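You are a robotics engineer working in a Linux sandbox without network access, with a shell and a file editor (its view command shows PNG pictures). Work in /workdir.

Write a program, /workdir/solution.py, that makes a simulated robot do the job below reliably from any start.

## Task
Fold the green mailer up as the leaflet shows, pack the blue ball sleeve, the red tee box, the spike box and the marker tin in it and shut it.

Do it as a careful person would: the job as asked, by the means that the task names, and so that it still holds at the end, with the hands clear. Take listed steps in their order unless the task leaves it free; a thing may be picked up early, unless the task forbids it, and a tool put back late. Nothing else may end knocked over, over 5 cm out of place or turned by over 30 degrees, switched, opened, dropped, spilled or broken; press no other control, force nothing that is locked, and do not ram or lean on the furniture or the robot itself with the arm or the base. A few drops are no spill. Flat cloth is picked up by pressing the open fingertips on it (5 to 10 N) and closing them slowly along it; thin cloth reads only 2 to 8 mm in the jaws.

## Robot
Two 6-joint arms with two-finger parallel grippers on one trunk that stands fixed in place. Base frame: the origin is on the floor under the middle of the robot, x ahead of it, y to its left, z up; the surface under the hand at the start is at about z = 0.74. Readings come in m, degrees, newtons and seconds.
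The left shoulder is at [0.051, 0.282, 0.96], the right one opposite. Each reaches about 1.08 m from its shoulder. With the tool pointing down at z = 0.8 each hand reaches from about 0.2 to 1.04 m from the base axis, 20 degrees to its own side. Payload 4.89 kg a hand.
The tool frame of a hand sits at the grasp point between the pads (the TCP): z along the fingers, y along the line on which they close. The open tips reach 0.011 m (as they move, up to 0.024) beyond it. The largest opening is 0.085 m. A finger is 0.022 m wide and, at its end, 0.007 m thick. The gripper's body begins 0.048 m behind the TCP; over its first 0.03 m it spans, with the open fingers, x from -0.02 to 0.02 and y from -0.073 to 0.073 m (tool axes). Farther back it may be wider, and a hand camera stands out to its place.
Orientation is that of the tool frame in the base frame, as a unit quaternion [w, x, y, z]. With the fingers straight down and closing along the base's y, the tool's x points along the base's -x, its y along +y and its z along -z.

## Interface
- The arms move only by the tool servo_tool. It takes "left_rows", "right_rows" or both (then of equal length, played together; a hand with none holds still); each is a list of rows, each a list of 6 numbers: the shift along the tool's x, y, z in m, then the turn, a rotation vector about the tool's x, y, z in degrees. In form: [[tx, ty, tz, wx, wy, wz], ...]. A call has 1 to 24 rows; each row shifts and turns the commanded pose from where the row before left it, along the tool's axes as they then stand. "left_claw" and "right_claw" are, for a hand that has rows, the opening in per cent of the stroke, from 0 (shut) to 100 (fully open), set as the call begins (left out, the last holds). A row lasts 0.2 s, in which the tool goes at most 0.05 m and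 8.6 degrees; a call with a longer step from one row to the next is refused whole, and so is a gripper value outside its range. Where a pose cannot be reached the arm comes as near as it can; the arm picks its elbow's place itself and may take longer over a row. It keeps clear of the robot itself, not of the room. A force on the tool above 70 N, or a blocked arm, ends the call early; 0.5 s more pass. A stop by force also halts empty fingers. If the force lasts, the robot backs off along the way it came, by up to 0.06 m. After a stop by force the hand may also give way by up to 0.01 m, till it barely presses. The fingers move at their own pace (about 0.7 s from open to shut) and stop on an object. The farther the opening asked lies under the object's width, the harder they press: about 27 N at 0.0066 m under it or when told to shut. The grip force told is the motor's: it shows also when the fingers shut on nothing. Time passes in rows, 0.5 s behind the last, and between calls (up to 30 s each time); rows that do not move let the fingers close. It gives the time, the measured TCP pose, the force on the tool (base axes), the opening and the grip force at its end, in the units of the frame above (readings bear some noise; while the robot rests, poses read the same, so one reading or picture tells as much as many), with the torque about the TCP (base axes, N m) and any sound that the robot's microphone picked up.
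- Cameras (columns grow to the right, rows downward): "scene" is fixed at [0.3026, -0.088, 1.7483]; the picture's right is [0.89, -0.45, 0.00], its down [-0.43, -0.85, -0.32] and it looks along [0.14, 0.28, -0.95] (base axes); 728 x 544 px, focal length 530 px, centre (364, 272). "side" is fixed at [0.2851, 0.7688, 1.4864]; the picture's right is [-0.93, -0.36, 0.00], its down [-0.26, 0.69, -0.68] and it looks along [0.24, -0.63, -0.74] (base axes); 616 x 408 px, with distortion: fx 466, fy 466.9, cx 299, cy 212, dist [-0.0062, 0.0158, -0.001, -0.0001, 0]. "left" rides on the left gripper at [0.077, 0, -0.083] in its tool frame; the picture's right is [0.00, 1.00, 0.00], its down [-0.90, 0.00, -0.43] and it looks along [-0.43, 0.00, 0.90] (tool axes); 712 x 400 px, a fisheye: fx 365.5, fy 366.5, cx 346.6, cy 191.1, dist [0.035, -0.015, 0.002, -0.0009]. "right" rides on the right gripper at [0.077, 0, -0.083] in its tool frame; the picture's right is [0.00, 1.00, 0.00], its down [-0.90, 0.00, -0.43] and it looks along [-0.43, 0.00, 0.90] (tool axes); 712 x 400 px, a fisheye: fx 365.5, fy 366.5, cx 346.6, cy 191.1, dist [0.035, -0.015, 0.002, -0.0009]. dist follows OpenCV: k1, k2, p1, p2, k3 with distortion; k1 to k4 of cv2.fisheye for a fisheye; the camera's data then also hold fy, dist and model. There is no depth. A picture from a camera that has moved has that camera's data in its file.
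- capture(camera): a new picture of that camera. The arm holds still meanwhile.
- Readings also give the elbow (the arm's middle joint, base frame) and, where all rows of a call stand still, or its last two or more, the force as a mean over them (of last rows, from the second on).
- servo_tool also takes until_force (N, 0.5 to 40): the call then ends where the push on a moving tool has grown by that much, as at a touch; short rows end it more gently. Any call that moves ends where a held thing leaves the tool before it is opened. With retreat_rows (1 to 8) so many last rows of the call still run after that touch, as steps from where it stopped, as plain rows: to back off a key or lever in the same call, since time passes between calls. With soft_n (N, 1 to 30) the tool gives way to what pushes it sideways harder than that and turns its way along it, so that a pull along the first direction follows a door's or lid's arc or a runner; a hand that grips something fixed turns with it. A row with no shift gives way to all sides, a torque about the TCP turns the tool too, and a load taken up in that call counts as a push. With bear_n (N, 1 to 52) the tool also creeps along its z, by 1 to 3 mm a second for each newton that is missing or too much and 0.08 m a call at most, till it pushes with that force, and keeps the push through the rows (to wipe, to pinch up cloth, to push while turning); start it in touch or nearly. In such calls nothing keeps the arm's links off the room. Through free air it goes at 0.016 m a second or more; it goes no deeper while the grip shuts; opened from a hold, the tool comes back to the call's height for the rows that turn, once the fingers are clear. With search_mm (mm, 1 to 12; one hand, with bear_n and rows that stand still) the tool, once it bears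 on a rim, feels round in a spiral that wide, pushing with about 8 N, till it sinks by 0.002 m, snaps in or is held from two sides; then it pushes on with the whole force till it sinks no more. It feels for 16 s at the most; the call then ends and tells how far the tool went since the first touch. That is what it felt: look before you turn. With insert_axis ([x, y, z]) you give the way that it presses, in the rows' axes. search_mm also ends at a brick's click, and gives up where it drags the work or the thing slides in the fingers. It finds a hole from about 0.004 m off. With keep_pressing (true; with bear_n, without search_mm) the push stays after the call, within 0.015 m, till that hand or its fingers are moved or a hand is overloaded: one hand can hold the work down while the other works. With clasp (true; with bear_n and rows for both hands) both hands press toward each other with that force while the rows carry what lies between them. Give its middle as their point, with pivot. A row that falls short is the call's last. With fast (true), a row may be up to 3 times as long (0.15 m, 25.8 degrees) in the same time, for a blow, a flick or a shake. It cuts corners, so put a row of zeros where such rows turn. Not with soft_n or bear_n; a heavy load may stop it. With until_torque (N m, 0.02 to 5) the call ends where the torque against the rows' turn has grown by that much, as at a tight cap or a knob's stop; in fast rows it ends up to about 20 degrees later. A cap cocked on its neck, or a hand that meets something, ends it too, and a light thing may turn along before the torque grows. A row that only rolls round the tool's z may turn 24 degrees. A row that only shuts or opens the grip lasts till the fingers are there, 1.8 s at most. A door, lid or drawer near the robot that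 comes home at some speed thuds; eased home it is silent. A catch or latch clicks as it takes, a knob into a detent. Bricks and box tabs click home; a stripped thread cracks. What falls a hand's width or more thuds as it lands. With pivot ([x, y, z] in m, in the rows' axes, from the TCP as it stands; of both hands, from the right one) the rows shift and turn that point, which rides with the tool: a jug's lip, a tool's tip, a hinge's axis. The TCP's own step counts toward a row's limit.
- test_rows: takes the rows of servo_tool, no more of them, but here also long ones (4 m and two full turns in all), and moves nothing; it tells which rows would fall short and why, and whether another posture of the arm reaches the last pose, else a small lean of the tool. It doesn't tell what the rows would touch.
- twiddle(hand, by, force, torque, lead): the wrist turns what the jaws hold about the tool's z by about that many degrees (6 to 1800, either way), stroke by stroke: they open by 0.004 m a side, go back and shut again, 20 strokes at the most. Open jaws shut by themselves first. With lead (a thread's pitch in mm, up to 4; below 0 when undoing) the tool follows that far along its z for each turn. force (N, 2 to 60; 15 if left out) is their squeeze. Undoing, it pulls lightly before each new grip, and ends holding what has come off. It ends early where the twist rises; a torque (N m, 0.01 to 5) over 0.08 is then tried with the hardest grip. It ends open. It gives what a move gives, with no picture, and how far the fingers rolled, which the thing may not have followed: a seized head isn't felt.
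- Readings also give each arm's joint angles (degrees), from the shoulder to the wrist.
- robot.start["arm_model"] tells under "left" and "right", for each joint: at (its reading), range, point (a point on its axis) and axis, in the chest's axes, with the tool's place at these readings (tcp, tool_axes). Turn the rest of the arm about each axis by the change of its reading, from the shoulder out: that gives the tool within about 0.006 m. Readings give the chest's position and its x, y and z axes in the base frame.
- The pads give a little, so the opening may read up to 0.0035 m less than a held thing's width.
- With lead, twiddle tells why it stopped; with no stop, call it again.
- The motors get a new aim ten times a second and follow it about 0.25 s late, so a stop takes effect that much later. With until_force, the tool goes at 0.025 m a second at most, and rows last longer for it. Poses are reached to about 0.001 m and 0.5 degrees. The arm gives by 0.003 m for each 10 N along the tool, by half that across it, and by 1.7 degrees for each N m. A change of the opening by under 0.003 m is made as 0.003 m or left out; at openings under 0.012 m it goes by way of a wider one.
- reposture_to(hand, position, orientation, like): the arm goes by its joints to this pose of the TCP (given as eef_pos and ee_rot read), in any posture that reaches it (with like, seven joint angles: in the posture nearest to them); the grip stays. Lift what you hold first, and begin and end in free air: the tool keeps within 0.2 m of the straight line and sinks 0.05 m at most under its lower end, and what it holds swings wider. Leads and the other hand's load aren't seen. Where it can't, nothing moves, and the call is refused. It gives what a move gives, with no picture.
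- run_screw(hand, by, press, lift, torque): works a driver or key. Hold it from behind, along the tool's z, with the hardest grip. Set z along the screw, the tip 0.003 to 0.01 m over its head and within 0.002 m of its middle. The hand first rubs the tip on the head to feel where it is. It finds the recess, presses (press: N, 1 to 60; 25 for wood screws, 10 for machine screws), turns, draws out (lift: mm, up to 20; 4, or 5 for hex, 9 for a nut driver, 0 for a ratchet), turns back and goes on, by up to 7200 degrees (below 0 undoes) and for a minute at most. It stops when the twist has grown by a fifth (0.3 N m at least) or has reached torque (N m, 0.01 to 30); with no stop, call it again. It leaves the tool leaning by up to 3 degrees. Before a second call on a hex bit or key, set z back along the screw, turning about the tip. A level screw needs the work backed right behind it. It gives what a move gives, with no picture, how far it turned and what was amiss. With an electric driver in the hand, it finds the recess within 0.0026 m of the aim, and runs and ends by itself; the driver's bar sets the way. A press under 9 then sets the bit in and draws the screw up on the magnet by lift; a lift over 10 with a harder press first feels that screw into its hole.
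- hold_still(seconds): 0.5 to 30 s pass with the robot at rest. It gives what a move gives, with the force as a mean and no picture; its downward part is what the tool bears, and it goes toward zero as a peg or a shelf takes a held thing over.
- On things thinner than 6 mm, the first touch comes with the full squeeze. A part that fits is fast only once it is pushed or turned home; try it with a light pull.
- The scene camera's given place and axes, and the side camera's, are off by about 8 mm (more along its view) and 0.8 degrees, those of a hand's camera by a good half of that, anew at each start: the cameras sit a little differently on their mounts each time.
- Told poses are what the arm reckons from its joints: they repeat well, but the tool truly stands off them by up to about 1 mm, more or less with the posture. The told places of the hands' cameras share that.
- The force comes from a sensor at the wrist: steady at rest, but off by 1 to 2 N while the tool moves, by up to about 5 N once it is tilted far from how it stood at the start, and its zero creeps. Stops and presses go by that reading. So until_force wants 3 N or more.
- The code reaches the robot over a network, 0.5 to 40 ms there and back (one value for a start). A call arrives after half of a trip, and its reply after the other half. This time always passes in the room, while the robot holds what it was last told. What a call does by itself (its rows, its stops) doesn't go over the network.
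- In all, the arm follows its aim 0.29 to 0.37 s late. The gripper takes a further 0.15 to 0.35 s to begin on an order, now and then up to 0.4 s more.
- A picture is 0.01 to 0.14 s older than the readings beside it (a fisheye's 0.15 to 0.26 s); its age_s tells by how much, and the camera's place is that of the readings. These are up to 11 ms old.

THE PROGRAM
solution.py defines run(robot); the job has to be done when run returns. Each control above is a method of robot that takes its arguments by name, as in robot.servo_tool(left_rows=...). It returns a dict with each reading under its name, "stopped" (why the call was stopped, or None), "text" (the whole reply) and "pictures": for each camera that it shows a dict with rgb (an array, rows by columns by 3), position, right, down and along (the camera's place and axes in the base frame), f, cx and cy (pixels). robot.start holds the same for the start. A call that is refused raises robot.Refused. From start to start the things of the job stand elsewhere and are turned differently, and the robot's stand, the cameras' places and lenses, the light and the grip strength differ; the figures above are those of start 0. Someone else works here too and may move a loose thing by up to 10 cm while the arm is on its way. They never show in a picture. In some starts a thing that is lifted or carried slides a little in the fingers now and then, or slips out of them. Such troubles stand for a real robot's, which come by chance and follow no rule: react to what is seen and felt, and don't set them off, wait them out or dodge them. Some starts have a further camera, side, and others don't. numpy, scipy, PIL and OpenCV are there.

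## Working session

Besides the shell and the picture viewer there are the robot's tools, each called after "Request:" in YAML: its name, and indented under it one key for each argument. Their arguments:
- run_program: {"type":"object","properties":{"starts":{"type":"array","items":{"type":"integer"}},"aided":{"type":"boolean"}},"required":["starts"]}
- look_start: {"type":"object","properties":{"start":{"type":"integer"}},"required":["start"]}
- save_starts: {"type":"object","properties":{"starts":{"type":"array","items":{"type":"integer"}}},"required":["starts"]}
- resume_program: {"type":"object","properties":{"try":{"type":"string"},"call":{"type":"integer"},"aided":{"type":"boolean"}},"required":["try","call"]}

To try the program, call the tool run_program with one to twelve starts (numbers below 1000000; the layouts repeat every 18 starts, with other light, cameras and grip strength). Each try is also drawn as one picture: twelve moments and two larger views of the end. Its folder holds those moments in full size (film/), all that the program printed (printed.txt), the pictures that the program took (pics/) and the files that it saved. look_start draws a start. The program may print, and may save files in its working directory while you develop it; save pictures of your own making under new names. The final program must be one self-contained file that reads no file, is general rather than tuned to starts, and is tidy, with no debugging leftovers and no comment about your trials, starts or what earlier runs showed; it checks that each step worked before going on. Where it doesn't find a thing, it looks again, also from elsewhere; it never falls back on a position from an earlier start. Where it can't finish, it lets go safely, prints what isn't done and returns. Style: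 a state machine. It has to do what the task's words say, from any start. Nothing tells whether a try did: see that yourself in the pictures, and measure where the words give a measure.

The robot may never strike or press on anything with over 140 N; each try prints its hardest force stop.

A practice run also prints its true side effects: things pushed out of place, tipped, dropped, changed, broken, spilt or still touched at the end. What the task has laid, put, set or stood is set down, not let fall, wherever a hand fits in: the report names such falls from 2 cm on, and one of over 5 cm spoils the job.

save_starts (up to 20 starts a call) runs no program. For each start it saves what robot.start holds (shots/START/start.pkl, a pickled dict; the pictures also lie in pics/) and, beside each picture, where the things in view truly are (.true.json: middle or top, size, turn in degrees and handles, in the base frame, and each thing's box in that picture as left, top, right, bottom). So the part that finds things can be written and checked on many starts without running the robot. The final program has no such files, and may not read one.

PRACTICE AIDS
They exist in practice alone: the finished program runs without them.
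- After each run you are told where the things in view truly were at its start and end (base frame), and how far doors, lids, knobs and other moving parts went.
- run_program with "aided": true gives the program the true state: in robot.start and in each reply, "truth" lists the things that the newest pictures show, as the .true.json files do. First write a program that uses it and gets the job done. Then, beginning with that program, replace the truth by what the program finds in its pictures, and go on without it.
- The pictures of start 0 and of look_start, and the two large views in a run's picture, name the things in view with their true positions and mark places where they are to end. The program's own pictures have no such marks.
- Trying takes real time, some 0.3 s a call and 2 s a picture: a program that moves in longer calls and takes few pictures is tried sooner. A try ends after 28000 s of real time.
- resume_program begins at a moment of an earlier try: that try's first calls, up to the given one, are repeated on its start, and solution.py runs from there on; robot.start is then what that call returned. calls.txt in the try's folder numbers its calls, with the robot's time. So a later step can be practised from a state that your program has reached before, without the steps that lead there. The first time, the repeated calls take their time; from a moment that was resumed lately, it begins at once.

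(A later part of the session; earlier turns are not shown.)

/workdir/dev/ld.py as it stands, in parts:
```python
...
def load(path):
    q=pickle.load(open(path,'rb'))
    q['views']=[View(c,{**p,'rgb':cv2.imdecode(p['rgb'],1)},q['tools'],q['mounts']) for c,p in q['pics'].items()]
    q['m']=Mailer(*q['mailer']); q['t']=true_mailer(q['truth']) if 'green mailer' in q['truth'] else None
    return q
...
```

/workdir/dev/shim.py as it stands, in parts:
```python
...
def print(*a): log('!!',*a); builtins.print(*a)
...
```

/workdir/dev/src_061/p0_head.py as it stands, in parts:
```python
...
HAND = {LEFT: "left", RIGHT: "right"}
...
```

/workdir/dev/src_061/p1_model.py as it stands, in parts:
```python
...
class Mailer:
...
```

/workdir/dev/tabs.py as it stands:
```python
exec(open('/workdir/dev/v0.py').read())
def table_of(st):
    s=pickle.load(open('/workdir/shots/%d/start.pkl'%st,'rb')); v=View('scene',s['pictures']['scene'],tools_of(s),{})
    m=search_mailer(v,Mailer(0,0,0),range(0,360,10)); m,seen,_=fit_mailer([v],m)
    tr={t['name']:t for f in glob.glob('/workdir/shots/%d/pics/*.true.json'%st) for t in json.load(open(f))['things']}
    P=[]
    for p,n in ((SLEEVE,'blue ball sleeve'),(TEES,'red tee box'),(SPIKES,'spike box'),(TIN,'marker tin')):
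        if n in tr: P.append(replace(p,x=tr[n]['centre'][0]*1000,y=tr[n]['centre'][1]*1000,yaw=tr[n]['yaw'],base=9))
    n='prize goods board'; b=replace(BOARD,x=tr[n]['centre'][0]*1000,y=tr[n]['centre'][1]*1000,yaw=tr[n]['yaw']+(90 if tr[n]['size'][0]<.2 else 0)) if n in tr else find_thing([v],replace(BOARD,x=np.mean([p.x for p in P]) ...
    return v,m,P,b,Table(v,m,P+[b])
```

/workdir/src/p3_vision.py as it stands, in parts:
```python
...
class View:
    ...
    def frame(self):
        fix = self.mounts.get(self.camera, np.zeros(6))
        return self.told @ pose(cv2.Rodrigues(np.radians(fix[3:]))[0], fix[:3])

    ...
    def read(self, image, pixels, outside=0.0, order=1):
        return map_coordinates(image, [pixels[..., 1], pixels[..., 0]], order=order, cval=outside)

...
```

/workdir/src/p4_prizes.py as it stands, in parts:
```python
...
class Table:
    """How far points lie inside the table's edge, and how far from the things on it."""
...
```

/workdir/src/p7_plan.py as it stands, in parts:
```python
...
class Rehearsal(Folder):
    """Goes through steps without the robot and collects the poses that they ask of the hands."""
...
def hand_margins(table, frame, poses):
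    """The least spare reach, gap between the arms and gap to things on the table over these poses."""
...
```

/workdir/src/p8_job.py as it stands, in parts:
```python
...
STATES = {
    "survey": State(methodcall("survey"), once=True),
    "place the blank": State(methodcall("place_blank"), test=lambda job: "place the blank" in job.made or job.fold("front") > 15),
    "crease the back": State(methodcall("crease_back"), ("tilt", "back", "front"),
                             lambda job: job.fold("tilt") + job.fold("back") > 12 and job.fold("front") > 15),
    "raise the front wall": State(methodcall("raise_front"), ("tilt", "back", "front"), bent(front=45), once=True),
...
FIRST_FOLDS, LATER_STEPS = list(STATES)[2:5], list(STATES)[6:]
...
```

```bash
cd /workdir; cat src/p7* src/p8*; cat dev/shim.py
```

```text
# ------------------------------------------------------------------ where on the table to work

class Rehearsal(Folder):
    """Goes through steps without the robot and collects the poses that they ask of the hands."""

    def __init__(self, actions, folds, far_hand=LEFT):
        self.mailer, self.frame, self.reading = Mailer(0, 0, 0, dict(folds)), np.eye(4), {"t": 0}
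        self.aims = {side: mirrored(side, WATCH) for side in HAND}
        self.holds, self.far_hand, self.kept = dict.fromkeys(HAND), far_hand, []
        for action in actions:
            action(self)
        self.poses = {side: np.array([aims[side] for aims in self.kept]) for side in HAND}

    def play(self, rows, openings, options):
        if not self.kept:
            self.kept.append({**self.aims, **rows[-1]})
            rows = rows[-1:]
        for row in rows:
            self.aims = {**self.aims, **row}
            wrists = [apply(aims[side], (60, 0, -250)) for side in HAND for aims in (self.aims, self.kept[-1])]
            if max(np.linalg.norm(np.diff(wrists, axis=0)[::2], axis=1)) > (12 if row is rows[-1] else 45):
                self.kept.append(self.aims)

    def look(self, expected=None):
        self.mailer.folds.update(expected or {})

    def tools(self):
        return self.aims

    def opening(self, side):
        return 0.0

    def force(self, side):
        return np.zeros(3)

    def ignore(self, *arguments):
        pass

    require = wait = carry = pick = shows = ignore


def hand_margins(table, frame, poses):
    """The least spare reach, gap between the arms and gap to things on the table over these poses."""
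    tools = {side: frame @ poses[side] for side in HAND}
    (left, radii, left_spare), (right, _, right_spare) = (arm_shape(side, tools[side]) for side in (LEFT, RIGHT))
    squares = (left ** 2).sum(-1)[:, :, None] + (right ** 2).sum(-1)[:, None] - 2 * left @ right.transpose(0, 2, 1)
    apart = (np.sqrt(squares.min(0)) - radii[:, None] - radii).min()
    both = np.concatenate(list(tools.values()))
    spheres = HAND_SPHERES[:, :3] @ both[:, :3, :3].transpose(0, 2, 1) + both[:, None, :3, 3]
    return min(left_spare.min(), right_spare.min()), apart, (table.clearance(spheres) - HAND_SPHERES[:, 3]).min()


def shortfall(margins, wanted):
    """A cost that grows slowly as margins fall below those wanted, and fast once they are used up."""
    return float((np.maximum(0, np.subtract(wanted, margins)) ** 2 + 10 * np.minimum(0, margins) ** 2).sum())


def best_place(table, mailer, work, carrying):
    """The place where the rehearsed work fits best: (cost there, cost of staying, mailer there).

    `carrying` is the rehearsal of how the hands take hold of the mailer to slide it.
    """
    card = np.vstack([apply(frame, EDGES[name][0][::3]) for name, frame in panel_frames(mailer.folds).items()])
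    pressed = [(u, v, 0) for u, v in rectangle(-200, 200, -45, 45)]
    here = min(5, table.clearance(apply(mailer.frame, card)).min())

    def cost(step):
        frame = mailer.changed(("x", "y", "yaw"), step).frame
        total = shortfall([*hand_margins(table, frame, work.poses), table.clearance(apply(frame, card)).min(),
                           table.support(apply(frame, pressed)).min()], [28, 10, 25, 22, 15])
        if any(step):
            frames = [blend(mailer.frame, frame, share) for share in (0, 0.25, 0.5, 0.75, 1)]
            margins = np.min([hand_margins(table, between, carrying.poses) for between in frames[::2]], axis=0)
            passing = min(table.clearance(apply(between, card)).min() for between in frames) - here
            total += 60 + shortfall([*margins, passing], [12, 0, 8, 0])
        return total + 0.004 * (step[0] ** 2 + step[1] ** 2) + 0.04 * step[2] ** 2

    steps = [(x, y, wrapped(yaw - mailer.yaw))
             for x in range(-120, 121, 60) for y in range(-120, 121, 60) for yaw in (-135, -112, -90)]
    simplex = np.vstack([np.zeros(3), np.diag([25, 25, 8])])
    found = min((minimize(cost, start, method="Nelder-Mead", options={"initial_simplex": start + simplex, "maxfev": 70})
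                 for start in sorted(steps, key=cost)[:2]), key=lambda result: result.fun)
    return found.fun, cost((0, 0, 0)), mailer.changed(("x", "y", "yaw"), found.x)
# ------------------------------------------------------------------ the job

ASIDE = tip_at((480, 0, 330), attitude(0, 30, 0), FULL_OPENING)
OVERHEAD = tip_at((140, 0, 190), attitude(-80, 8, 0), FULL_OPENING)
CAMERAS = ("scene", "left", "right")
PRIZES = (SLEEVE, SPIKES, TIN, TEES)
WELL_SEEN, SURE_MATCH = 0.55, 0.93


class Job(Folder):
    """Adds what takes eyes: finding things, choosing where to work, picking, and getting out of trouble."""

    def __init__(self, robot):
        super().__init__(robot)
        self.mounts, self.places, self.made = {}, {}, set()
        self.mailer, self.table, self.board, self.carried = Mailer(450, 35, -90), None, None, None

    def views(self, cameras=CAMERAS):
        self.wait(0.5)
        tools = self.tools()
        for side in HAND:
            free = not self.holds[side] and np.linalg.norm(self.force(side)) < 4
            if free and np.linalg.norm((tools[side] - self.aims[side])[:3, 3]) > 2:
                self.aims[side] = tools[side]
        return [View(camera, self.robot.capture(camera=camera)["pictures"][camera], tools, self.mounts)
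                for camera in cameras]

    def views_from(self, frame, tool):
        """Pictures with both hands at that pose of a frame on the table."""
        self.follow({side: [frame @ mirrored(side, tool)] for side in HAND}, dict.fromkeys(HAND, FULL_OPENING))
        return self.views()

    def survey(self):
        """Find the flat blank, true the cameras up on it, and chart what else is on the table."""
        self.mounts.clear()
        aside = self.views_from(on_table(450, 35, -90), ASIDE)
        mailer, seen, _ = fit_mailer(aside[:1], search_mailer(aside[0], Mailer(0, 0, 0), range(0, 360, 10)))
        self.require(seen > WELL_SEEN, "the mailer is not to be seen")
        self.frame = on_table(np.clip(mailer.x, 440, 650), mailer.y, -90)
        views = aside + self.views_from(self.frame, WATCH) + self.views_from(self.frame, OVERHEAD)
        mailer, _, _ = fit_mailer([view for view in views if view.camera != "scene"], mailer, reaches=(50, 30, 14))
        self.mailer, seen, _ = fit_mailer(views, mailer, cameras=CAMERAS, reaches=(30, 14, 8, 4, 3, 3))
        self.require(seen > 0.7, "the pictures of the mailer do not agree")
        self.frame = self.mailer.frame
        self.chart(aside[0])

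    def outside(self, prize):
        u, v, _ = apply(inverse(self.frame), (prize.x, prize.y, 0))
        return abs(u) > HALF_WIDTH or abs(v) > HALF_DEPTH

    def chart(self, view):
        found = [find_thing([view], replace(prize, x=600, y=0), 500) for prize in PRIZES if prize.name not in self.made]
        found = [prize for prize, match in found if match > SURE_MATCH and self.outside(prize)]
        if self.board is None:
            self.require(found, "no prize is to be seen")
            x, y = np.median([(prize.x, prize.y) for prize in found], axis=0)
            self.board, _ = find_thing([view], replace(BOARD, x=x, y=y), 120)
        self.places = {prize.name: find_thing([view], prize, 12, self.board)[0] for prize in found}
        self.table = Table(view, self.mailer, [self.board, *self.places.values()])

    def latched(self, hand):
        return self.fold(f"{hand} outer") > 82 and self.fold(f"{hand} rim") + self.fold(f"{hand} inner") > 160

    def loose_folds(self):
        """The folds that have been bent and that no latched wall fixes."""
        latched = [hand for hand in HAND.values() if self.latched(hand)]
        fixed = {"tilt", *latched, *(("front", "back") if latched else ())}
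        return [name for name in self.mailer.folds if name.endswith("wing") or name.split()[0] not in fixed]

    def sight(self, views, mailer, doubted):
        """The mailer as the views show it, starting from a guess in which the doubted folds may be far off."""
        doubts = {**dict.fromkeys(self.loose_folds(), 3), **dict.fromkeys(doubted, 12)}
        if "grip" in self.holds.values():
            doubts.update(x=0.01, y=0.01, yaw=0.01)
        mailer, _, _ = fit_mailer(views, mailer, doubts, reaches=(14, 8))
        return fit_mailer(views, scan_folds(views, mailer, doubted), doubts)[:2]

    def look(self, expected=None):
        """Bring the mailer's place and folds up to date; `expected` are the folds that should have changed."""
        expected = expected or {}
        guess = replace(self.mailer, folds={**self.mailer.folds, **expected})
        views = self.views()
        mailer, seen = self.sight(views, guess, expected)
        if seen < WELL_SEEN:
            other = search_mailer(views[0], guess, range(-40, 41, 8))
            mailer, seen = max((mailer, seen), self.sight(views, other, expected), key=lambda pair: pair[1])
        self.require(seen > 0.3, "the mailer is not to be seen")
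        self.mailer, self.frame = mailer, mailer.frame
        self.require(np.hypot(mailer.x - guess.x, mailer.y - guess.y) < 25, "the mailer has been moved")

    def make_room(self, states, far_hands, carries):
        """Slide the mailer to where the arms have room for these states, unless they have it already."""
        actions = [STATES[state].action for state in states if not STATES[state].done(self, state)]
        for reluctance in (100, 400, 900):
            plans = []
            for far_hand in far_hands:
                work = Rehearsal(actions, self.mailer.folds, far_hand)
                for carry in carries:
                    carrying = Rehearsal([lambda hands: carry(hands, None)], self.mailer.folds)
                    there, here, goal = best_place(self.table, self.mailer, work, carrying)
                    handicap = 300 if far_hand == RIGHT else 0
                    plans += [(here + handicap - reluctance, far_hand, None, None), (there + handicap, far_hand, carry, goal)]
            _, self.far_hand, carry, goal = min(plans, key=lambda plan: plan[0])
            if carry is None:
                return
            carry(self, goal)

    def place_blank(self):
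        self.make_room(FIRST_FOLDS, (LEFT, RIGHT), [methodcall("cage", corner) for corner in (-1, 1)])

    def place_tray(self):
        self.make_room(LATER_STEPS, (LEFT,), [methodcall("slide", side) for side in HAND])

    def over(self, prize, height):
        """The pose for gripping the prize, with the fingertips at that height."""
        u, v, _ = apply(inverse(self.frame), (prize.x, prize.y, 0))
        camera = prize.yaw - self.mailer.yaw + PLACES[prize.name][1]
        camera = -90 if prize.is_round else wrapped(camera + 45, 180) - 45
        return tip_at((u, v, height), attitude(camera), grip_width(prize))

    def seek(self, prize):
        """Look for the prize all over the table, with the hands out of the way."""
        self.leave({side: [self.raised(side, 130)] for side in HAND})
        self.chart(self.views_from(on_table(450, 35, -90), ASIDE)[0])
        self.leave({side: [WATCH] for side in HAND})

    def shows(self, prize):
        """Whether the right hand's camera sees the prize at its place in the box."""
        _, camera, (u, v, floor) = PLACES[prize.name]
        self.go(RIGHT, [tip_at((u, -22, TRAVEL), attitude(camera), grip_width(prize))])
        x, y, _ = apply(self.frame, (u, v, 0))
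        return coverage(self.views(["right"])[0], replace(prize, x=x, y=y, yaw=self.mailer.yaw, base=floor)) > 0.22

    def pick(self, prize):
        """Grip the prize where the pictures from right above it show it, and lift it."""
        last, width = self.places[prize.name], grip_width(prize)
        self.go(RIGHT, [self.raised(RIGHT, TRAVEL), past_lid(self.raised(RIGHT, TRAVEL)),
                        past_lid(self.over(last, TRAVEL))], width + 18)
        for _ in range(3):
            last = self.places.pop(prize.name)
            self.go(RIGHT, [self.over(last, TRAVEL)])
            prize, match = find_thing(self.views(("scene", "right")), last, 115, self.board)
            self.require(match > SURE_MATCH, f"the {prize.name} is no longer there")
            self.places[prize.name] = prize
            if np.hypot(prize.x - last.x, prize.y - last.y) < 10:
                break
        top = prize.base + prize.height
        grip = self.over(prize, top - PLACES[prize.name][0])
        self.go(RIGHT, [self.over(prize, top + 25)])
        self.require(not self.go(RIGHT, [grip], step=10, until_force=6), f"the fingers land on the {prize.name}")
        self.grip(RIGHT, grip, width - 1, width - 8)
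        self.carried = self.aims[RIGHT]
        self.go(RIGHT, [shifted(grip, dz=30), self.over(prize, TRAVEL)], step=40)

    def put(self, prize):
        super().put(prize)
        self.carried = None

    def pack(self, prize):
        if prize.name not in self.places:
            self.seek(prize)
        if prize.name in self.places:
            super().pack(prize)
        else:
            self.require(self.shows(prize), f"the {prize.name} is not to be seen")

    def as_far_as_possible(self, side, tool, opening=None):
        with suppress(OutOfReach):
            self.go(side, [tool], opening)

    def let_go(self):
        """Put back what the hand carries, free both hands and take them out beside the mailer."""
        if self.carried is not None and self.holds[RIGHT]:
            origin = inverse(self.frame) @ self.carried
            here, there = self.raised(RIGHT, TRAVEL), shifted(origin, dz=TRAVEL - origin[2, 3] + 20)
            self.go(RIGHT, [here, past_lid(here), past_lid(there), there], step=40)
            self.go(RIGHT, [shifted(origin, dz=-4)], step=10, until_force=4)
        self.carried = None
        for side in sorted(HAND, key=lambda side: self.holds[side] in SPOTS):
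            if self.holds[side] == "grip":
                self.release(side, min(self.opening(side) + 22, FULL_OPENING))
            self.holds[side] = None
            if self.tip(side)[0] < 170 or self.tip(side)[2] < 150:
                self.as_far_as_possible(side, self.aim(side) @ pose(position=(0, 0, -45)))
                self.as_far_as_possible(side, self.raised(side, 280 if self.tip(side)[0] < 170 else 150))
                self.as_far_as_possible(side, shifted(self.aim(side), max(0, 205 - self.tip(side)[0])))
            self.as_far_as_possible(side, WATCH, FULL_OPENING)

    def recover(self, state):
        """After a failed step: get clear and see how things stand."""
        self.made -= {state, "place the blank", "place the tray"}
        if self.table is None:
            return
        for action in (self.let_go, self.let_go, lambda: self.look({name: self.fold(name) for name in STATES[state].folds})):
            try:
                action()
            except Failed as trouble:
                print(f"while recovering: {trouble}")


def methodcall(name, *first):
    return lambda hands, *more: getattr(hands, name)(*first, *more)


@dataclass
class State:
    """An action, the folds that it bends, and the test that its result stands."""
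    action: object
    folds: tuple = ()
    test: object = None
    once: bool = False
    again: str = ""

    def done(self, job, name):
        return (name in job.made or not self.once) and (self.test is None or self.test(job))


def bent(**least):
    return lambda job: all(job.fold(name.replace("_", " ")) > angle for name, angle in least.items())


def wall_states(side):
    hand = HAND[side]
    outer, rim, inner = folds = f"{hand} outer", f"{hand} rim", f"{hand} inner"
    return {f"lift the {hand} wall": State(methodcall("lift_wall", side), folds, lambda job: sum(map(job.fold, folds)) > 8),
            f"crease the {hand} wall": State(methodcall("crease_wall", side), folds,
                                             lambda job: job.fold(outer) > 25 and job.fold(rim) + job.fold(inner) > 55, once=True),
            f"latch the {hand} wall": State(methodcall("latch_wall", side), folds, methodcall("latched", hand), again=f"crease the {hand} wall")}


STATES = {
    "survey": State(methodcall("survey"), once=True),
    "place the blank": State(methodcall("place_blank"), test=lambda job: "place the blank" in job.made or job.fold("front") > 15),
    "crease the back": State(methodcall("crease_back"), ("tilt", "back", "front"),
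                             lambda job: job.fold("tilt") + job.fold("back") > 12 and job.fold("front") > 15),
    "raise the front wall": State(methodcall("raise_front"), ("tilt", "back", "front"), bent(front=45), once=True),
    "raise the back wall": State(methodcall("raise_back"), ("tilt", "back", "lid", "tuck"), bent(back=45), once=True),
    "place the tray": State(methodcall("place_tray"), test=lambda job: "place the tray" in job.made or job.fold("lid") > 20),
    **{f"fold the {hand} {wall} ear": State(methodcall("fold_ear", side, wall), (f"{hand} {wall} ear",),
                                            bent(**{f"{hand} {wall} ear": 60}))
       for side, hand in HAND.items() for wall in ("back", "front")},
    "square the walls": State(methodcall("square_walls"), ("front", "back"), once=True),
    **wall_states(RIGHT),
    **wall_states(LEFT),
    "open the lid": State(methodcall("open_lid"), ("lid", "tuck"),
                          lambda job: job.fold("lid") < -10 or TEES.name in job.made and not 15 < job.fold("lid") < 78),
    SLEEVE.name: State(methodcall("pack", SLEEVE), once=True),
    "push the sleeve back": State(methodcall("push_sleeve"), once=True),
    SPIKES.name: State(methodcall("pack", SPIKES), once=True),
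    "push the spike box aside": State(methodcall("push_spikes"), once=True),
    TIN.name: State(methodcall("pack", TIN), once=True),
    TEES.name: State(methodcall("pack", TEES), once=True),
    **{f"fold the {hand} wing": State(methodcall("fold_wing", side), (f"{hand} wing",), bent(**{f"{hand} wing": 75}))
       for side, hand in reversed(HAND.items())},
    "shut the lid": State(methodcall("shut_lid"), ("lid", "tuck"), bent(lid=78)),
    "seat the lid": State(methodcall("seat_lid"), ("lid",), bent(lid=84), once=True),
}
FIRST_FOLDS, LATER_STEPS = list(STATES)[2:5], list(STATES)[6:]
ATTEMPTS = 5


def work(job):
    """The state machine: the next state is always the first one whose result does not stand."""
    attempts = dict.fromkeys(STATES, 0)
    while waiting := [name for name, state in STATES.items() if not state.done(job, name)]:
        name = waiting[0]
        attempts[name] += 1
        if attempts[name] > (ATTEMPTS if not name.startswith("place") else 30):
            job.recover(name)
            print("Not done:", "; ".join(waiting))
            return
        try:
            STATES[name].action(job)
            job.made.add(name)
            job.require(STATES[name].done(job, name), "it did not hold")
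        except Failed as trouble:
            print(f"{name}: {trouble}")
            job.recover(name)
            if not STATES[name].done(job, name):
                job.made.discard(STATES[name].again)
    print("The mailer is folded, packed and shut.")


def run(robot):
    work(Job(robot))


# ================= dev shim =================
import os, pickle, builtins, time, traceback, glob
TN={'back wall':'back','front wall':'front','lid':'lid','tuck flap':'tuck'}
for _h in ('left','right'): TN.update({_h+' lid wing':_h+' wing',_h+' back ear':_h+' back ear',_h+' front ear':_h+' front ear',_h+' outer wall':_h+' outer',_h+' wall top':_h+' rim',_h+' inner wall':_h+' inner'})
PN={SLEEVE.name:'blue ball sleeve',TEES.name:'red tee box',SPIKES.name:'spike box',TIN.name:'marker tin'}
def short(n): return ''.join(w[0].upper() if w in('left','right') else w[:2] for w in n.split())
def true_mailer(tr):
    t=tr['green mailer']; m=Mailer(t['centre'][0]*1000,t['centre'][1]*1000,t['yaw'],{v:tr['green mailer '+k]['now'] for k,v in TN.items() if 'green mailer '+k in tr})
    P=[];Q=[]
    for k,v in TN.items():
        if 'green mailer '+k in tr and ('wall' in k or k in('lid','tuck flap')) and 'pivot' in tr['green mailer '+k]:
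            par,c,_,_=PANELS[v]; P.append((par,c)); Q.append(np.array(tr['green mailer '+k]['pivot'][:2])*1000)
    if P:
        F=panel_frames(m.folds); A=np.array([apply(F[par],[*c,0])[:2] for par,c in P]+[[0,0]]); B=np.array(Q+[[m.x,m.y]])
        ok=np.linalg.norm(apply(m.frame,np.c_[A,0*A[:,0]])[:,:2]-B,axis=1)<2.5
        A,B=A[ok],B[ok]
        if ok.sum()>3:
            a,b=A-A.mean(0),B-B.mean(0); yaw=np.degrees(np.arctan2((a[:,0]*b[:,1]-a[:,1]*b[:,0]).sum(),(a*b).sum()))
            c=B.mean(0)-turn((0,0,1),yaw)[:2,:2]@A.mean(0); m=Mailer(c[0],c[1],m.yaw+np.clip(wrapped(yaw-m.yaw),-.5,.5),m.folds)
    return m
def log(*a):
    with open('log.txt','a') as f: builtins.print(*a,file=f)
def print(*a): log('!!',*a); builtins.print(*a)
def V(x): return '(%s)'%' '.join('%.1f'%v for v in x)
class Counting:
    def __init__(s,robot,n=0): s.r,s.n,s.start,s.Refused,s.truth=robot,n,robot.start,robot.Refused,{}; s.note(robot.start)
    def note(s,r): s.now={t['name']:t for t in r.get('truth',[])}; s.truth.update(s.now)
    def __getattr__(s,k):
        def f(**kw):
            r=getattr(s.r,k)(**kw); s.n+=1; s.note(r); return r
        return f
class Dev(Job):
    last={}; nv=0; state=''; expected=None
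    def line(s,tag,sides):
        r=s.robot; o=[]
        for k,v in TN.items():
            t=r.now.get('green mailer '+k)
            if t and abs(t['now']-s.last.get(v,0))>=2: o.append('%s=%.0f'%(short(v),t['now'])); s.last[v]=t['now']
        t=r.now.get('green mailer')
        if t:
            p=apply(inverse(s.frame),np.array(t['centre'])*1000); q='| %.0f %.0f %.0f y%.0f t%s'%(*p,wrapped(t['yaw']-np.degrees(np.arctan2(s.frame[1,0],s.frame[0,0]))),t.get('tilt'))
            o.append(q)
        x=[l[:170] for l in s.reading['text'].split('\n') if not l.startswith(('t:','left_','right_','chest','left joints','right joints','stops so'))]
        x=['(%s%.0f)'%(HAND[h][0],np.linalg.norm(s.force(h))) for h in HAND if h not in sides and np.linalg.norm(s.force(h))>2.5]+x
        log('#%d t%.0f'%(r.n,s.reading['t']),tag,*['%s%s F%s w%.1f'%(HAND[h][0].upper(),V(s.tip(h)),V(s.force(h)),s.opening(h)) for h in sides],*o,*x)
    def caller(s):
        return '.'.join([f.name for f in traceback.extract_stack() if f.name not in('caller','play','follow','move','go','<lambda>','wait','line')][-1:])
    def play(s,rows,openings,options):
        try: return super().play(rows,openings,options)
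        finally: s.line(s.caller(),list(rows[0]))
    def views(s,cameras=CAMERAS):
        vs=super().views(cameras); s.nv+=1; os.makedirs('d',exist_ok=True)
        pickle.dump(dict(state=s.state,call=s.robot.n,pics={v.camera:{**v.lens,'rgb':cv2.imencode('.png',v.lens['rgb'])[1]} for v in vs},tools=s.tools(),truth=dict(s.robot.truth),mounts=dict(s.mounts),
            mailer=(s.mailer.x,s.mailer.y,s.mailer.yaw,dict(s.mailer.folds)),expected=s.expected,holds=dict(s.holds)),open('d/%03d.pkl'%s.nv,'wb'))
        s.expected=None
        return vs
    def report(s,tag):
        if 'green mailer' not in s.robot.truth: log('  ',tag,'v%d'%s.nv,'%.0f %.0f %.1f'%(s.mailer.x,s.mailer.y,s.mailer.yaw),getattr(s,'seen',''),*['%s=%.0f'%(short(k),v) for k,v in s.mailer.folds.items()]); return
        t=true_mailer(s.robot.truth); m=s.mailer; d=apply(inverse(t.frame),[m.x,m.y,740])
        log('  ',tag,'v%d'%s.nv,'err',V([d[0],d[1],wrapped(m.yaw-t.yaw)]),getattr(s,'seen',''),*['%s=%.0f/%.0f'%(short(k),m.folds.get(k,0),v) for k,v in t.folds.items() if abs(v-m.folds.get(k,0))>5])
        if TRUTH:
            s.mailer=Mailer(t.x,t.y,t.yaw,{k:t.folds.get(k,0) for k in m.folds}); s.frame=s.mailer.frame
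    def sight(s,*a):
        r=super().sight(*a); s.seen='seen %.2f'%r[1]; return r
    def look(s,expected=None):
        s.expected=expected or {}
        try: super().look(expected)
        finally: s.report('LOOK')
    def chart(s,view):
        s.report('CHART'); super().chart(view); log('   mounts',{k:V(v) for k,v in s.mounts.items()},[(p.name,round(p.x),round(p.y),round(p.yaw),p.base) for p in [s.board,*s.places.values()]])
        np.savez_compressed('table.npz',inside=s.table.inside.astype(np.float16),room=s.table.room.astype(np.float16))
    def carry(s,goal): log('   CARRY to %.0f %.0f %.0f far %d'%(goal.x,goal.y,goal.yaw,s.far_hand)); super().carry(goal)
    def prize_line(s,tag,p):
        t=s.robot.truth.get(PN[p.name])
        if t: log('  ',tag,p.name,V(apply(inverse(s.frame),np.array(t['centre'])*1000)),'yaw',round(wrapped(t['yaw']-s.mailer.yaw,180)),'tilt',t.get('tilt'))
    def pick(s,p):
        super().pick(p); q=s.places[p.name]; log('   PICKED',p.name,V(apply(inverse(s.frame),(q.x,q.y,740))),round(wrapped(q.yaw-s.mailer.yaw,180)),q.base); s.prize_line('TRUE',p)
    def shows(s,p):
        r=super().shows(p); s.prize_line('PUT',p); return r
    def push_sleeve(s):
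        super().push_sleeve(); s.prize_line('NUDGED',SLEEVE)
    def push_spikes(s):
        super().push_spikes(); s.prize_line('NUDGED',SLEEVE); s.prize_line('NUDGED',SPIKES)
    def save(s):
        pickle.dump(dict(n=s.robot.n,truth=s.robot.truth,aims=s.aims,holds=s.holds,frame=s.frame,mounts=s.mounts,made=s.made,far=s.far_hand,nv=s.nv,mailer=vars(s.mailer),
            places={k:vars(v) for k,v in s.places.items()},board=s.board and vars(s.board)),open('s%04d.pkl'%s.robot.n,'wb'))
    def load(s,d,n):
        q=pickle.load(open('%s/s%04d.pkl'%(d,n),'rb')); s.robot.n=n; s.robot.truth={**q['truth'],**s.robot.truth}
        s.aims,s.holds,s.frame,s.mounts,s.made,s.far_hand,s.nv=(q[k] for k in('aims','holds','frame','mounts','made','far','nv'))
        s.mailer=Mailer(**q['mailer']); s.places={k:Thing(**v) for k,v in q['places'].items()}; s.board=Thing(**q['board'])
        z=np.load(d+'/table.npz'); s.table=Table.__new__(Table); s.table.inside,s.table.room=z['inside'].astype(float),z['room'].astype(float)
        np.savez_compressed('table.npz',**z)
class Quit(BaseException): pass
def run(robot):
    job=Dev(Counting(robot)); fails=[0]
    if RESUME: job.load(glob.glob('/workdir/runs/%s'%RESUME[0])[0],RESUME[1])
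    def wrap(name,action):
        def f(h):
            if h is job:
                job.state=name; log('=====',name,'#%d'%job.robot.n,'t%.0f'%job.reading['t']); job.save()
                if name==STOP or fails[0]>=MAXFAIL: raise Quit
            action(h)
        return f
    for name,st in STATES.items(): st.action=wrap(name,st.action)
    rec=job.recover
    def recover(n): fails[0]+=1; log('===== RECOVER',n); rec(n)
    job.recover=recover
    try:
        if 'HOOK' in globals(): HOOK(job)
        work(job)
    except Quit: pass
    except Exception: log(traceback.format_exc()); raise
    log('END t%.0f'%job.reading['t'])
```

```bash
cd /workdir; awk '/^===== (survey|place the tray)/{p=0} /===== place the tray/{p=1} p' runs/065_start120/log.txt | cut -c1-220 | head -70
```

```text
===== place the tray #116 t155
#117 t160 leave L(204.5 -10.5 180.7) F(1.0 0.3 -1.1) w85.3 R(194.9 1.0 91.0) F(0.0 -0.4 -0.1) w85.3 | -0 2 1 y0 t0
#118 t161 leave L(205.1 -13.8 180.3) F(1.4 0.6 -1.1) w85.3 R(204.1 -14.9 179.9) F(-0.3 0.7 0.7) w85.3 Lbaea=-14 | -0 2 1 y0 t0
#119 t164 slide L(25.1 -56.1 39.0) F(-0.3 0.3 0.2) w50.5 | -0 2 1 y0 t0
#120 t166 grip L(25.1 -56.3 35.6) F(-0.8 0.2 0.2) w2.7 | -0 1 2 y0 t0
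   CARRY to 412 141 -96 far -1
#121 t168 carry L(25.3 -56.1 35.6) F(-0.8 0.1 0.2) w2.7 R(204.7 -15.8 179.7) F(-0.2 1.0 1.3) w85.3 ba=84 | -1 0 2 y0 t0
#122 t170 release L(25.3 -56.1 37.3) F(-0.7 0.3 0.0) w40.0 | -1 0 1 y0 t0
#123 t171 leave L(145.6 -76.2 117.9) F(-0.6 0.1 -0.2) w40.0 | -1 0 1 y0 t0
#124 t173 leave L(205.2 -13.7 180.2) F(1.1 -0.0 -1.1) w85.3 | -1 0 1 y0 t0
   LOOK v11 err (0.7 -2.0 0.1) seen 0.92
===== fold the left back ear #128 t174
#129 t179 hold R(194.9 0.4 100.3) F(-0.1 -0.2 0.7) w85.3 | -1 2 1 y0 t0
#130 t180 press R(194.9 0.7 8.8) F(-0.6 0.0 0.8) w85.3 | -1 2 1 y0 t0
#131 t182 press R(194.8 0.5 4.5) F(1.8 -2.7 21.2) w85.5 | -1 2 2 y0 t0
#132 t183 press R(194.8 0.5 4.4) F(2.0 -3.3 22.4) w85.5 | -1 2 2 y0 t0
#133 t185 turn_flap L(122.6 104.3 28.1) F(13.2 7.8 5.3) w19.5 Lbaea=-45 Rbaea=0 Rou=4 | 2 -6 11 y2 t5 (r23)
#134 t190 turn_flap L(71.4 33.7 38.8) F(21.3 -3.0 17.9) w22.7 Lbaea=53 Lou=21 Rbaea=-7 Rfrea=-21 Rou=-99 Rri=28 Rin=50 | 73 -20 37 y8 t21 (r21)
#136 t201 turn_flap L(149.7 20.3 33.2) F(-0.1 0.7 -0.4) w0.0 Lbaea=23 Lou=9 Rfrea=-15 Rou=-51 Rri=13 Rin=27 | 29 -26 26 y8 t12 (r18)
#137 t203 leave L(150.0 21.6 119.9) F(0.1 0.1 -0.8) w0.0 | 28 -26 26 y8 t12 (r18)
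#138 t205 leave L(205.4 -13.4 179.9) F(1.0 -0.0 -1.4) w85.3 ba=56 fr=91 | 28 -26 26 y8 t12 (r17)
   LOOK v12 err (1.3 -1.1 0.1) seen 0.37 ba=64/56 fr=83/90 li=-2/-9 tu=8/2 Lbaea=9/23 Lfrea=-9/-14 Lou=0/9 Rbaea=-17/-8 Rou=0/-51 Rri=0/13 Rin=0/27
!! fold the left back ear: the mailer has been moved
===== RECOVER fold the left back ear
#143 t208 as_far_as_possible L(205.6 -12.9 179.0) F(1.0 0.7 -0.9) w85.3 Lfrea=-18 | -2 1 26 y-0 t12 (r17)
#144 t209 as_far_as_possible R(174.6 1.9 39.8) F(-0.2 -0.2 0.0) w85.3 | -3 1 26 y-0 t12 stopped in row 1 (right hand): the held thing left the tool; the commanded pose is now the measured one
#145 t210 as_far_as_possible R(174.8 2.2 41.3) F(-0.3 0.0 0.3) w85.3 | -3 1 26 y-0 t12
#146 t211 as_far_as_possible R(175.1 1.8 149.6) F(-0.1 0.2 -0.4) w85.3 | -3 1 26 y-0 t12
#147 t212 as_far_as_possible R(204.4 1.5 149.3) F(0.2 0.2 0.8) w85.3 | -3 1 26 y-0 t12
#148 t213 as_far_as_possible R(205.2 -14.3 180.5) F(-0.3 0.6 0.5) w85.3 | -3 1 26 y-0 t12
#149 t215 as_far_as_possible L(204.4 -16.2 180.0) F(1.2 0.7 -1.1) w85.3 | -3 1 26 y-0 t12
#150 t216 as_far_as_possible R(205.2 -14.3 180.4) F(-0.3 0.4 0.6) w85.3 | -3 1 26 y-0 t12
   LOOK v13 err (-1.8 -1.6 0.1) seen 0.40 li=7/-9 tu=16/2 Lfrea=-12/-17 Lou=0/9 Rbaea=-16/-8 Rou=0/-50 Rri=0/13 Rin=0/27
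===== place the tray #154 t217
#155 t222 leave L(200.3 -15.7 180.0) F(1.1 0.6 -1.3) w85.3 R(209.2 -13.6 180.4) F(-0.2 0.5 0.5) w85.3 | 1 1 26 y-0 t12
#156 t223 leave L(204.7 -16.4 180.0) F(1.0 0.4 -1.1) w85.3 R(205.2 -15.2 180.5) F(-0.5 1.0 1.2) w85.3 | 1 1 26 y-0 t12
#157 t225 slide L(25.0 -57.8 38.7) F(-0.8 0.6 -0.1) w50.5 | 1 1 26 y-0 t12
#158 t228 grip L(25.2 -57.7 35.6) F(-0.2 0.5 0.0) w2.7 fr=88 Rou=-48 | 1 -1 25 y-0 t12
   CARRY to 437 147 -89 far -1
#159 t230 carry L(24.8 -57.2 35.6) F(-0.2 -0.3 -0.4) w2.7 R(204.8 -15.4 179.6) F(-0.7 0.5 1.4) w85.3 Lou=12 | 2 -0 25 y0 t12
#160 t232 release L(24.8 -57.3 37.3) F(0.0 -0.2 -0.2) w40.0 | 2 -0 25 y0 t12
#161 t234 leave L(144.3 -77.9 117.4) F(-0.4 0.4 -0.3) w40.0 | 2 -0 25 y0 t12
#162 t236 leave L(205.2 -15.9 180.5) F(1.1 -0.1 -1.1) w85.3 | 2 -0 25 y0 t12
   LOOK v14 err (-2.7 -2.5 -0.2) seen 0.51 li=4/-9 tu=20/2 Lbaea=17/23 Lou=0/11 Rbaea=-16/-8 Rfrea=0/-15 Rou=0/-48 Rri=0/13 Rin=0/27
===== fold the left back ear #166 t237
#167 t242 hold R(195.1 0.1 100.2) F(-0.1 0.4 1.0) w85.3 | 3 3 25 y1 t12
#168 t243 press R(194.8 0.2 9.0) F(-0.1 0.1 1.0) w85.3 | 3 3 25 y1 t12
#169 t244 press R(194.7 0.3 4.6) F(1.0 -3.8 19.0) w85.5 Rin=25 | 3 2 25 y-0 t11
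#170 t246 press R(194.7 0.4 4.5) F(1.7 -4.8 24.5) w85.5 | 3 2 25 y-0 t11
#171 t248 turn_flap L(122.9 103.3 7.2) F(8.9 -2.5 9.9) w0.0 Lou=8 | 3 2 25 y-0 t11 (r24)
#172 t253 turn_flap L(64.0 51.8 38.8) F(1.2 -0.3 0.0) w0.0 ba=63 li=-10 Lbaea=163 Lou=10 Rou=-64 Rri=16 Rin=34 | 15 2 32 y-0 t14 (r25)
#174 t263 turn_flap L(149.4 38.6 47.8) F(-0.1 0.5 -0.4) w0.0 Lbaea=96 Rou=-52 Rri=13 Rin=27 | 6 2 27 y-0 t12 (r25)
#175 t265 leave L(149.5 38.9 119.4) F(0.2 0.4 -0.5) w0.0 | 6 3 27 y-0 t12 (r25)
#176 t268 leave L(205.1 -16.1 180.2) F(1.2 0.3 -1.2) w84.8 | 6 3 27 y-0 t12 (r25)
   LOOK v15 err (-4.5 -3.0 -0.4) seen 0.41 li=4/-10 tu=17/2 Lbaea=80/96 Lou=0/9 Rbaea=-18/-8 Rfrea=1/-15 Rou=0/-52 Rri=0/13 Rin=0/27
===== fold the left front ear #180 t269
#181 t272 turn_flap L(113.4 -99.9 27.2) F(1.0 0.0 -0.2) w0.0 | 4 4 27 y-0 t12 (r25)
#182 t276 turn_flap L(65.3 -31.4 32.3) F(2.5 -0.2 1.6) w0.0 fr=138 Lou=16 Rou=-66 Rri=16 Rin=34 | 15 10 29 y-2 t16 (r24)
#184 t286 turn_flap L(152.6 -20.0 32.9) F(-1.3 -1.5 1.2) w0.0 Lfrea=-11 Lou=8 Rou=-33 Rri=8 Rin=17 | -6 15 16 y-2 t8 (r23)
#185 t287 leave L(153.2 -19.2 119.4) F(0.5 0.5 -0.6) w0.0 Lfrea=-13 Rou=-36 Rin=19 | -5 15 19 y-2 t9 (r23)
#186 t290 leave L(204.5 -15.8 181.1) F(1.1 0.4 -1.2) w85.3 | -5 15 19 y-2 t9 (r23)
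   LOOK v16 err (-5.6 -2.8 -0.3) seen 0.48 fr=89/138 li=1/-10 tu=20/2 Lbaea=85/96 Lfrea=87/-13 Lou=0/8 Rbaea=-22/-8 Rfrea=-0/-15 Rou=0/-36 Rri=0/8 Rin=0/19
===== fold the right back ear #190 t290
#191 t292 leave R(204.4 -0.7 90.5) F(0.1 -0.4 0.5) w85.3 Rin=21 | 5 3 19 y1 t9
#192 t294 leave R(205.2 -15.4 179.4) F(-0.1 0.5 1.0) w85.3 | 5 3 19 y1 t9
#193 t296 hold L(195.8 -1.1 100.9) F(0.8 0.2 -0.1) w85.3 | 5 3 19 y1 t9
#194 t297 press L(195.2 -0.8 10.6) F(0.6 0.3 0.1) w85.3 | 5 3 19 y1 t9
#195 t298 press L(195.3 -0.4 4.5) F(-0.8 -3.3 17.6) w85.5 | 5 3 19 y1 t9
#196 t300 press L(195.3 -0.5 4.3) F(-1.2 -4.4 24.2) w85.5 | 5 3 19 y1 t9
#197 t302 turn_flap R(120.5 103.3 8.3) F(2.1 1.3 2.6) w0.0 Rbaea=-3 | 5 3 19 y1 t9 (l25)
```

```bash
cd /workdir; grep -n -B3 -A3 "out of reach" runs/065_start116/log.txt | cut -c1-260 | head -50; grep CARRY runs/065_start116/log.txt; grep -n "out of reach" runs/065_start126/log.txt runs/065_start135/log.txt | cut -c1-330
```

```text
348-#434 t673 leave R(204.7 -15.1 180.1) F(-1.2 -0.7 0.4) w85.1 | 2 1 1 y0 t0
349-#435 t676 fold_wing R(2.1 89.9 197.4) F(-0.2 -1.3 -0.6) w60.5 | 2 1 1 y0 t0
350-#436 t678 grip R(-0.2 92.3 192.9) F(-0.4 -0.7 0.8) w2.8 | 2 1 1 y0 t0
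351:#437 t680 turn_flap L(194.0 98.6 191.5) F(-0.4 0.6 -1.1) w0.0 | 2 1 1 y0 t0 left hand out of reach, approached as far as the arm can: row 4 (row 4: the arm would meet the other arm; short by 0.011 m and 2.0 degrees)
352:!! fold the left wing: a pose is out of reach
353-===== RECOVER fold the left wing
354-#438 t681 as_far_as_possible L(204.4 -14.4 180.1) F(0.2 0.7 -0.9) w85.1 | 2 1 1 y0 t0
355-#439 t683 release R(0.1 92.0 193.0) F(-0.0 -1.1 -0.4) w24.8 | 2 1 1 y0 t0
--
366-#451 t695 leave R(205.1 -14.6 180.5) F(-0.9 -0.7 0.6) w84.7 | 2 1 1 y0 t0
367-#452 t698 fold_wing R(1.7 89.4 197.1) F(-0.2 -1.3 -0.5) w59.8 | 2 1 1 y0 t0
368-#453 t700 grip R(-0.6 91.8 193.0) F(-0.4 -0.8 0.2) w2.8 | 2 1 1 y0 t0
369:#454 t702 turn_flap L(194.2 98.7 191.3) F(-0.2 0.5 -1.7) w0.0 | 2 0 1 y0 t0 left hand out of reach, approached as far as the arm can: row 4 (row 4: the arm would meet the other arm; short by 0.011 m and 2.0 degrees)
370:!! fold the left wing: a pose is out of reach
371-===== RECOVER fold the left wing
372-#455 t704 as_far_as_possible L(204.8 -15.0 179.7) F(-0.1 2.0 -1.1) w85.1 | 2 0 1 y0 t0
373-#456 t706 release R(-0.3 91.3 192.8) F(-0.4 -1.4 -0.3) w24.8 | 2 0 1 y0 t0
--
384-#468 t718 leave R(204.9 -15.3 180.1) F(-0.2 -0.5 0.5) w85.1 | 2 1 1 y0 t0
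385-#469 t720 fold_wing R(2.4 89.7 197.6) F(0.0 -1.0 -0.6) w59.8 | 2 1 1 y0 t0
386-#470 t723 grip R(0.1 92.1 193.0) F(-0.5 -1.1 0.1) w2.8 | 2 1 1 y0 t0
387:#471 t724 turn_flap L(194.2 98.3 191.4) F(-0.5 0.5 -0.6) w0.0 | 2 1 1 y0 t0 left hand out of reach, approached as far as the arm can: row 4 (row 4: the arm would meet the other arm; short by 0.011 m and 2.0 degrees)
388:!! fold the left wing: a pose is out of reach
389-===== RECOVER fold the left wing
390-#472 t726 as_far_as_possible L(204.5 -14.6 180.7) F(0.6 1.2 -0.7) w84.7 | 2 1 2 y0 t0
391-#473 t728 release R(0.4 91.9 193.3) F(0.0 -1.1 -0.3) w24.8 | 2 1 1 y0 t0
--
402-#485 t740 leave R(204.6 -14.9 180.5) F(-0.4 -0.7 0.9) w85.1 | 2 1 1 y0 t0
403-#486 t742 fold_wing R(2.2 89.2 197.2) F(0.1 -0.9 0.2) w59.8 | 2 1 1 y0 t0
404-#487 t745 grip R(-0.1 91.5 192.7) F(-0.2 -0.5 1.3) w3.2 | 2 1 1 y0 t0
405:#488 t747 turn_flap L(194.3 97.9 191.4) F(-0.5 0.4 -0.8) w0.0 | 2 1 1 y-1 t0 left hand out of reach, approached as far as the arm can: row 4 (row 4: the arm would meet the other arm; short by 0.013 m and 3.0 degrees)
406:!! fold the left wing: a pose is out of reach
407-===== RECOVER fold the left wing
408-#489 t748 as_far_as_possible L(204.9 -15.4 180.3) F(-0.6 1.1 -1.0) w84.7 | 2 1 2 y-1 t0
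409-#490 t750 release R(0.2 91.0 192.6) F(0.2 -1.2 0.0) w24.8 | 2 1 1 y-1 t0
   CARRY to 460 276 -127 far -1
runs/065_start126/log.txt:251:#313 t476 open_lid L(103.0 -36.2 226.9) F(-4.3 0.6 -3.1) w60.1 | 1 1 2 y0 t0 left hand out of reach, approached as far as the arm can: row 12 (row 12: the arm would meet the robot's body; short by 0.029 m and 0.0 degrees)
runs/065_start126/log.txt:252:!! open the lid: a pose is out of reach
runs/065_start126/log.txt:254:#314 t477 as_far_as_possible L(102.9 -57.9 239.8) F(-4.2 1.1 -3.1) w60.1 | 1 1 2 y0 t0 left hand out of reach, approached as far as the arm can: row 1 (row 1: joint 6 at its end (1 is at the shoulder); short by 0.019 m and 0.0 degrees)
runs/065_start135/log.txt:85:#109 t149 raise_back L(66.6 24.0 32.7) F(-2.0 9.8 13.1) w0.0 R(1.6 -63.5 163.1) F(1.6 -4.7 5.8) w2.7 ba=142 li=-13 Lbaea=-9 | -0 0 1 y-0 t0 left hand out of reach, approached as far as the arm can: row 5 (row 5: the arm would meet the other arm; short by 0.004 m and 0.0 degrees)
runs/065_start135/log.txt:86:!! raise the back wall: a pose is out of reach
runs/065_start135/log.txt:90:#112 t154 as_far_as_possible L(154.3 21.4 278.5) F(-0.2 0.4 0.0) w0.0 | -1 7 1 y-0 t0 (r3) left hand out of reach, approached as far as the arm can: row 2 (row 2: joint 3 at its end (1 is at the shoulder); short by 0.01 m and 0.0 degrees)
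```

```bash
cd /workdir; cat dev/v6.py; cat dev/ld.py; sed -n 1,40p src/p4*; awk '/^class Table/,0' src/p4*
```

```text
exec(open('/workdir/dev/tabs.py').read())
class Dry(Job):
    def __init__(s,m,T): s.mailer,s.table,s.made,s.log=m,T,set(),[]
    def cage(s,c,g): s.log.append('cage %d (%.0f %.0f %.0f)'%(c,g.x,g.y,g.yaw)); s.mailer=g
    def slide(s,c,g): s.log.append('slide %d (%.0f %.0f %.0f)'%(c,g.x,g.y,g.yaw)); s.mailer=g
ims=[]
for st in map(int,sys.argv[2:]):
    v,m,P,b,T=table_of(st); J=Dry(m,T); t0=time.time(); J.place_blank(); g=J.mailer; fh=J.far_hand
    A=Rehearsal([STATES[n].action for n in FIRST_FOLDS],{},fh); J.log.append('%d %s'%(fh,np.round(hand_margins(T,g.frame,A.poses)))); t1=time.time()
    J.mailer=replace(g,folds=A.mailer.folds); J.place_tray(); h=J.mailer
    B=Rehearsal([STATES[n].action for n in LATER_STEPS],A.mailer.folds); J.log.append('%s'%np.round(hand_margins(T,h.frame,B.poses)))
    print(st,'(%.0f %.0f %.0f)'%(m.x,m.y,m.yaw),*J.log,'%.0fs %.0fs'%(t1-t0,time.time()-t1),flush=True)
    im=np.clip(plan_view(v,GRID)[0],0,255).astype(np.uint8); im[~plan_view(v,GRID)[1]]//=4
    for mm,col in ((g,(255,0,0)),(h,(0,0,255))):
        for n,f in mm.frames().items(): cv2.polylines(im,[np.round(cells(apply(f,EDGES[n][0]))).astype(np.int32)],True,col)
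    ims.append(im[::-1,::-1][50:,70:370])
np.save('/tmp/%s.npy'%sys.argv[1],np.array(ims))
import glob,pickle,json
exec(''.join(open(f).read() for f in sorted(glob.glob('/workdir/src/p[0-8]*.py'))))
exec(open('/workdir/dev/shim.py').read().split('def log(')[0])
def load(path):
    q=pickle.load(open(path,'rb'))
    q['views']=[View(c,{**p,'rgb':cv2.imdecode(p['rgb'],1)},q['tools'],q['mounts']) for c,p in q['pics'].items()]
    q['m']=Mailer(*q['mailer']); q['t']=true_mailer(q['truth']) if 'green mailer' in q['truth'] else None
    return q
def plan(v,frame,u0,u1,v0,v1,z,cell=.25):
    g=np.stack(np.meshgrid(np.arange(u0,u1,cell),np.arange(v1,v0,-cell),z),-1)[:,:,0]
    return np.clip(plan_view(v,apply(frame,g))[0],0,255).astype(np.uint8)
def save(path,im): cv2.imwrite(path,im[...,::-1])
# ------------------------------------------------------------------ finding the prizes

@dataclass(frozen=True)
class Thing:
    name: str
    length: float
    width: float
    height: float
    colour: str
    x: float = 0.0
    y: float = 0.0
    yaw: float = 0.0
    base: float = 0.0

    @property
    def is_round(self):
        return self.length == self.width

    def corners(self, level):
        """The outline at that height over the thing's foot, in the base frame."""
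        if self.is_round:
            outline = [self.width / 2 * heading(angle) for angle in range(0, 360, 12)]
        else:
            outline = rectangle(-self.length / 2, self.length / 2, -self.width / 2, self.width / 2)
        return apply(on_table(self.x, self.y, self.yaw), [(u, v, self.base + level) for u, v in outline])

    def resting_on(self, board):
        u, v, _ = apply(inverse(on_table(board.x, board.y, board.yaw)), (self.x, self.y, 0))
        return replace(self, base=board.height if abs(u) < board.length / 2 and abs(v) < board.width / 2 else 0.0)


SLEEVE = Thing("ball sleeve", 135, 46, 46, "blue")
TEES = Thing("tee box", 82, 40, 22, "red")
SPIKES = Thing("spike box", 56, 40, 26, "yellow")
TIN = Thing("marker tin", 48, 48, 20, "white")
BOARD = Thing("board", 220, 160, 9, "tan")


def likeness(rgb, colour):
    """From 0 to 1: how much each pixel has that colour, in light or in shade."""
class Table:
    """How far points lie inside the table's edge, and how far from the things on it."""

    VOXEL = 2 * CELL

    def __init__(self, view, mailer, things):
        outlines = [apply(frame, EDGES[name][0]) for name, frame in mailer.frames().items()]
        for thing in things:
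            face, foot = thing.corners(thing.height), thing.corners(0)
            outlines.append(np.vstack([face, foot]))
        eye = view.frame[:3, 3]
        known = charted(eye + (points - eye) * (TABLE_Z - eye[2]) / (points[:, 2:] - eye[2]) for points in outlines)
        rgb, sees = plan_view(view, GRID)
        light = rgb.mean(2)
        plain = (rgb.min(2) > 0.8 * rgb.max(2)) & (light > 80)
        plain &= cv2.morphologyEx(light, cv2.MORPH_BLACKHAT, disc(24)) < 0.09 * light
        bare = cv2.morphologyEx((plain & sees) | cv2.dilate(known, disc(24)), cv2.MORPH_OPEN, disc(48))
        _, labels = cv2.connectedComponents(bare)
        column, row = np.round(cells((mailer.x, mailer.y))).astype(int)
        top = charted([GRID[labels == labels[row, column]]])
        self.inside = signed_distance(top > 0, CELL)

        behind = apply(inverse(mailer.frame), GRID)[..., 1] > 200
        tall = sees & (bare == 0) & (likeness(rgb, "tan") < 0.5) & (behind | (top > 0))
        tall = cv2.morphologyEx(tall.astype(np.uint8), cv2.MORPH_OPEN, disc(24))
        distance = np.linalg.norm(GRID[..., :2] - (mailer.x, mailer.y), axis=-1)
        heights = tall * (10 + 2 * (distance - distance[tall > 0].min(initial=1e4)))
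        for thing in things:
            heights = np.maximum(heights, charted([thing.corners(0)]) * (thing.base + thing.height))
        solid = heights[::2, ::2, None] > np.arange(0, 400, self.VOXEL)
        self.room = signed_distance(~np.pad(solid, ((0, 0), (0, 0), (0, 12))), self.VOXEL)
        self.room[..., 0] = np.minimum(self.room[..., 0], signed_distance(~solid[..., 0], self.VOXEL))

    def support(self, points):
        return map_coordinates(self.inside, np.moveaxis(cells(points)[..., ::-1], -1, 0), order=1, mode="nearest")

    def clearance(self, points):
        index = np.moveaxis((points - GRID[0, 0]) / self.VOXEL, -1, 0)
        return map_coordinates(self.room, index, order=1, mode="nearest")
```

```bash
cd /workdir; cat > dev/w1.py <<'E'
exec(open('/workdir/dev/ld.py').read())
import sys
for d in sys.argv[1:]:
    fs=sorted(glob.glob(d+'/s0*.pkl'))
    z=np.load(d+'/table.npz'); T=Table.__new__(Table); T.inside,T.room=z['inside'].astype(float),z['room'].astype(float)
    qs=[pickle.load(open(f,'rb')) for f in fs]
    q=[q for q in qs if 'place the tray' in q['made']][0]; m=Mailer(**q['mailer'])
    print(d,round(m.x),round(m.y),round(m.yaw))
    folds=dict(m.folds); o=[]
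    for n in LATER_STEPS:
        R=Rehearsal([STATES[n].action],folds); folds=R.mailer.folds
        tools={s:m.frame@R.poses[s] for s in HAND}
        mg=hand_margins(T,m.frame,R.poses)
        if mg[0]<28 or mg[1]<10 or mg[2]<20: o.append('%s %s'%(n,np.round(mg)))
    print('   ','; '.join(o))
E
python3 dev/w1.py runs/065_start*
```

```text
runs/065_start116 467 275 -129
    fold the left back ear [ 52. 160.  19.]; crease the right wall [109.   9. 105.]; crease the left wall [ 52.   1. 121.]; fold the right wing [ 23. 108. 124.]
runs/065_start118 614 223 -103
    fold the left wing [ 25. 108. 189.]
runs/065_start120 410 140 -96
    fold the left front ear [ 26. 238.  52.]
runs/065_start126 453 260 -122
    
runs/065_start127 446 218 -120
    
runs/065_start128 450 278 -101
    
runs/065_start129 454 255 -121
    
runs/065_start130 427 192 -131
    
runs/065_start135 682 85 -92
    fold the left back ear [136. 218.   6.]; fold the left front ear [203. 239.   6.]; fold the right back ear [144. 218.   6.]; fold the right wing [  8. 108.  32.]; fold the left wing [  7. 108. 135.]
```

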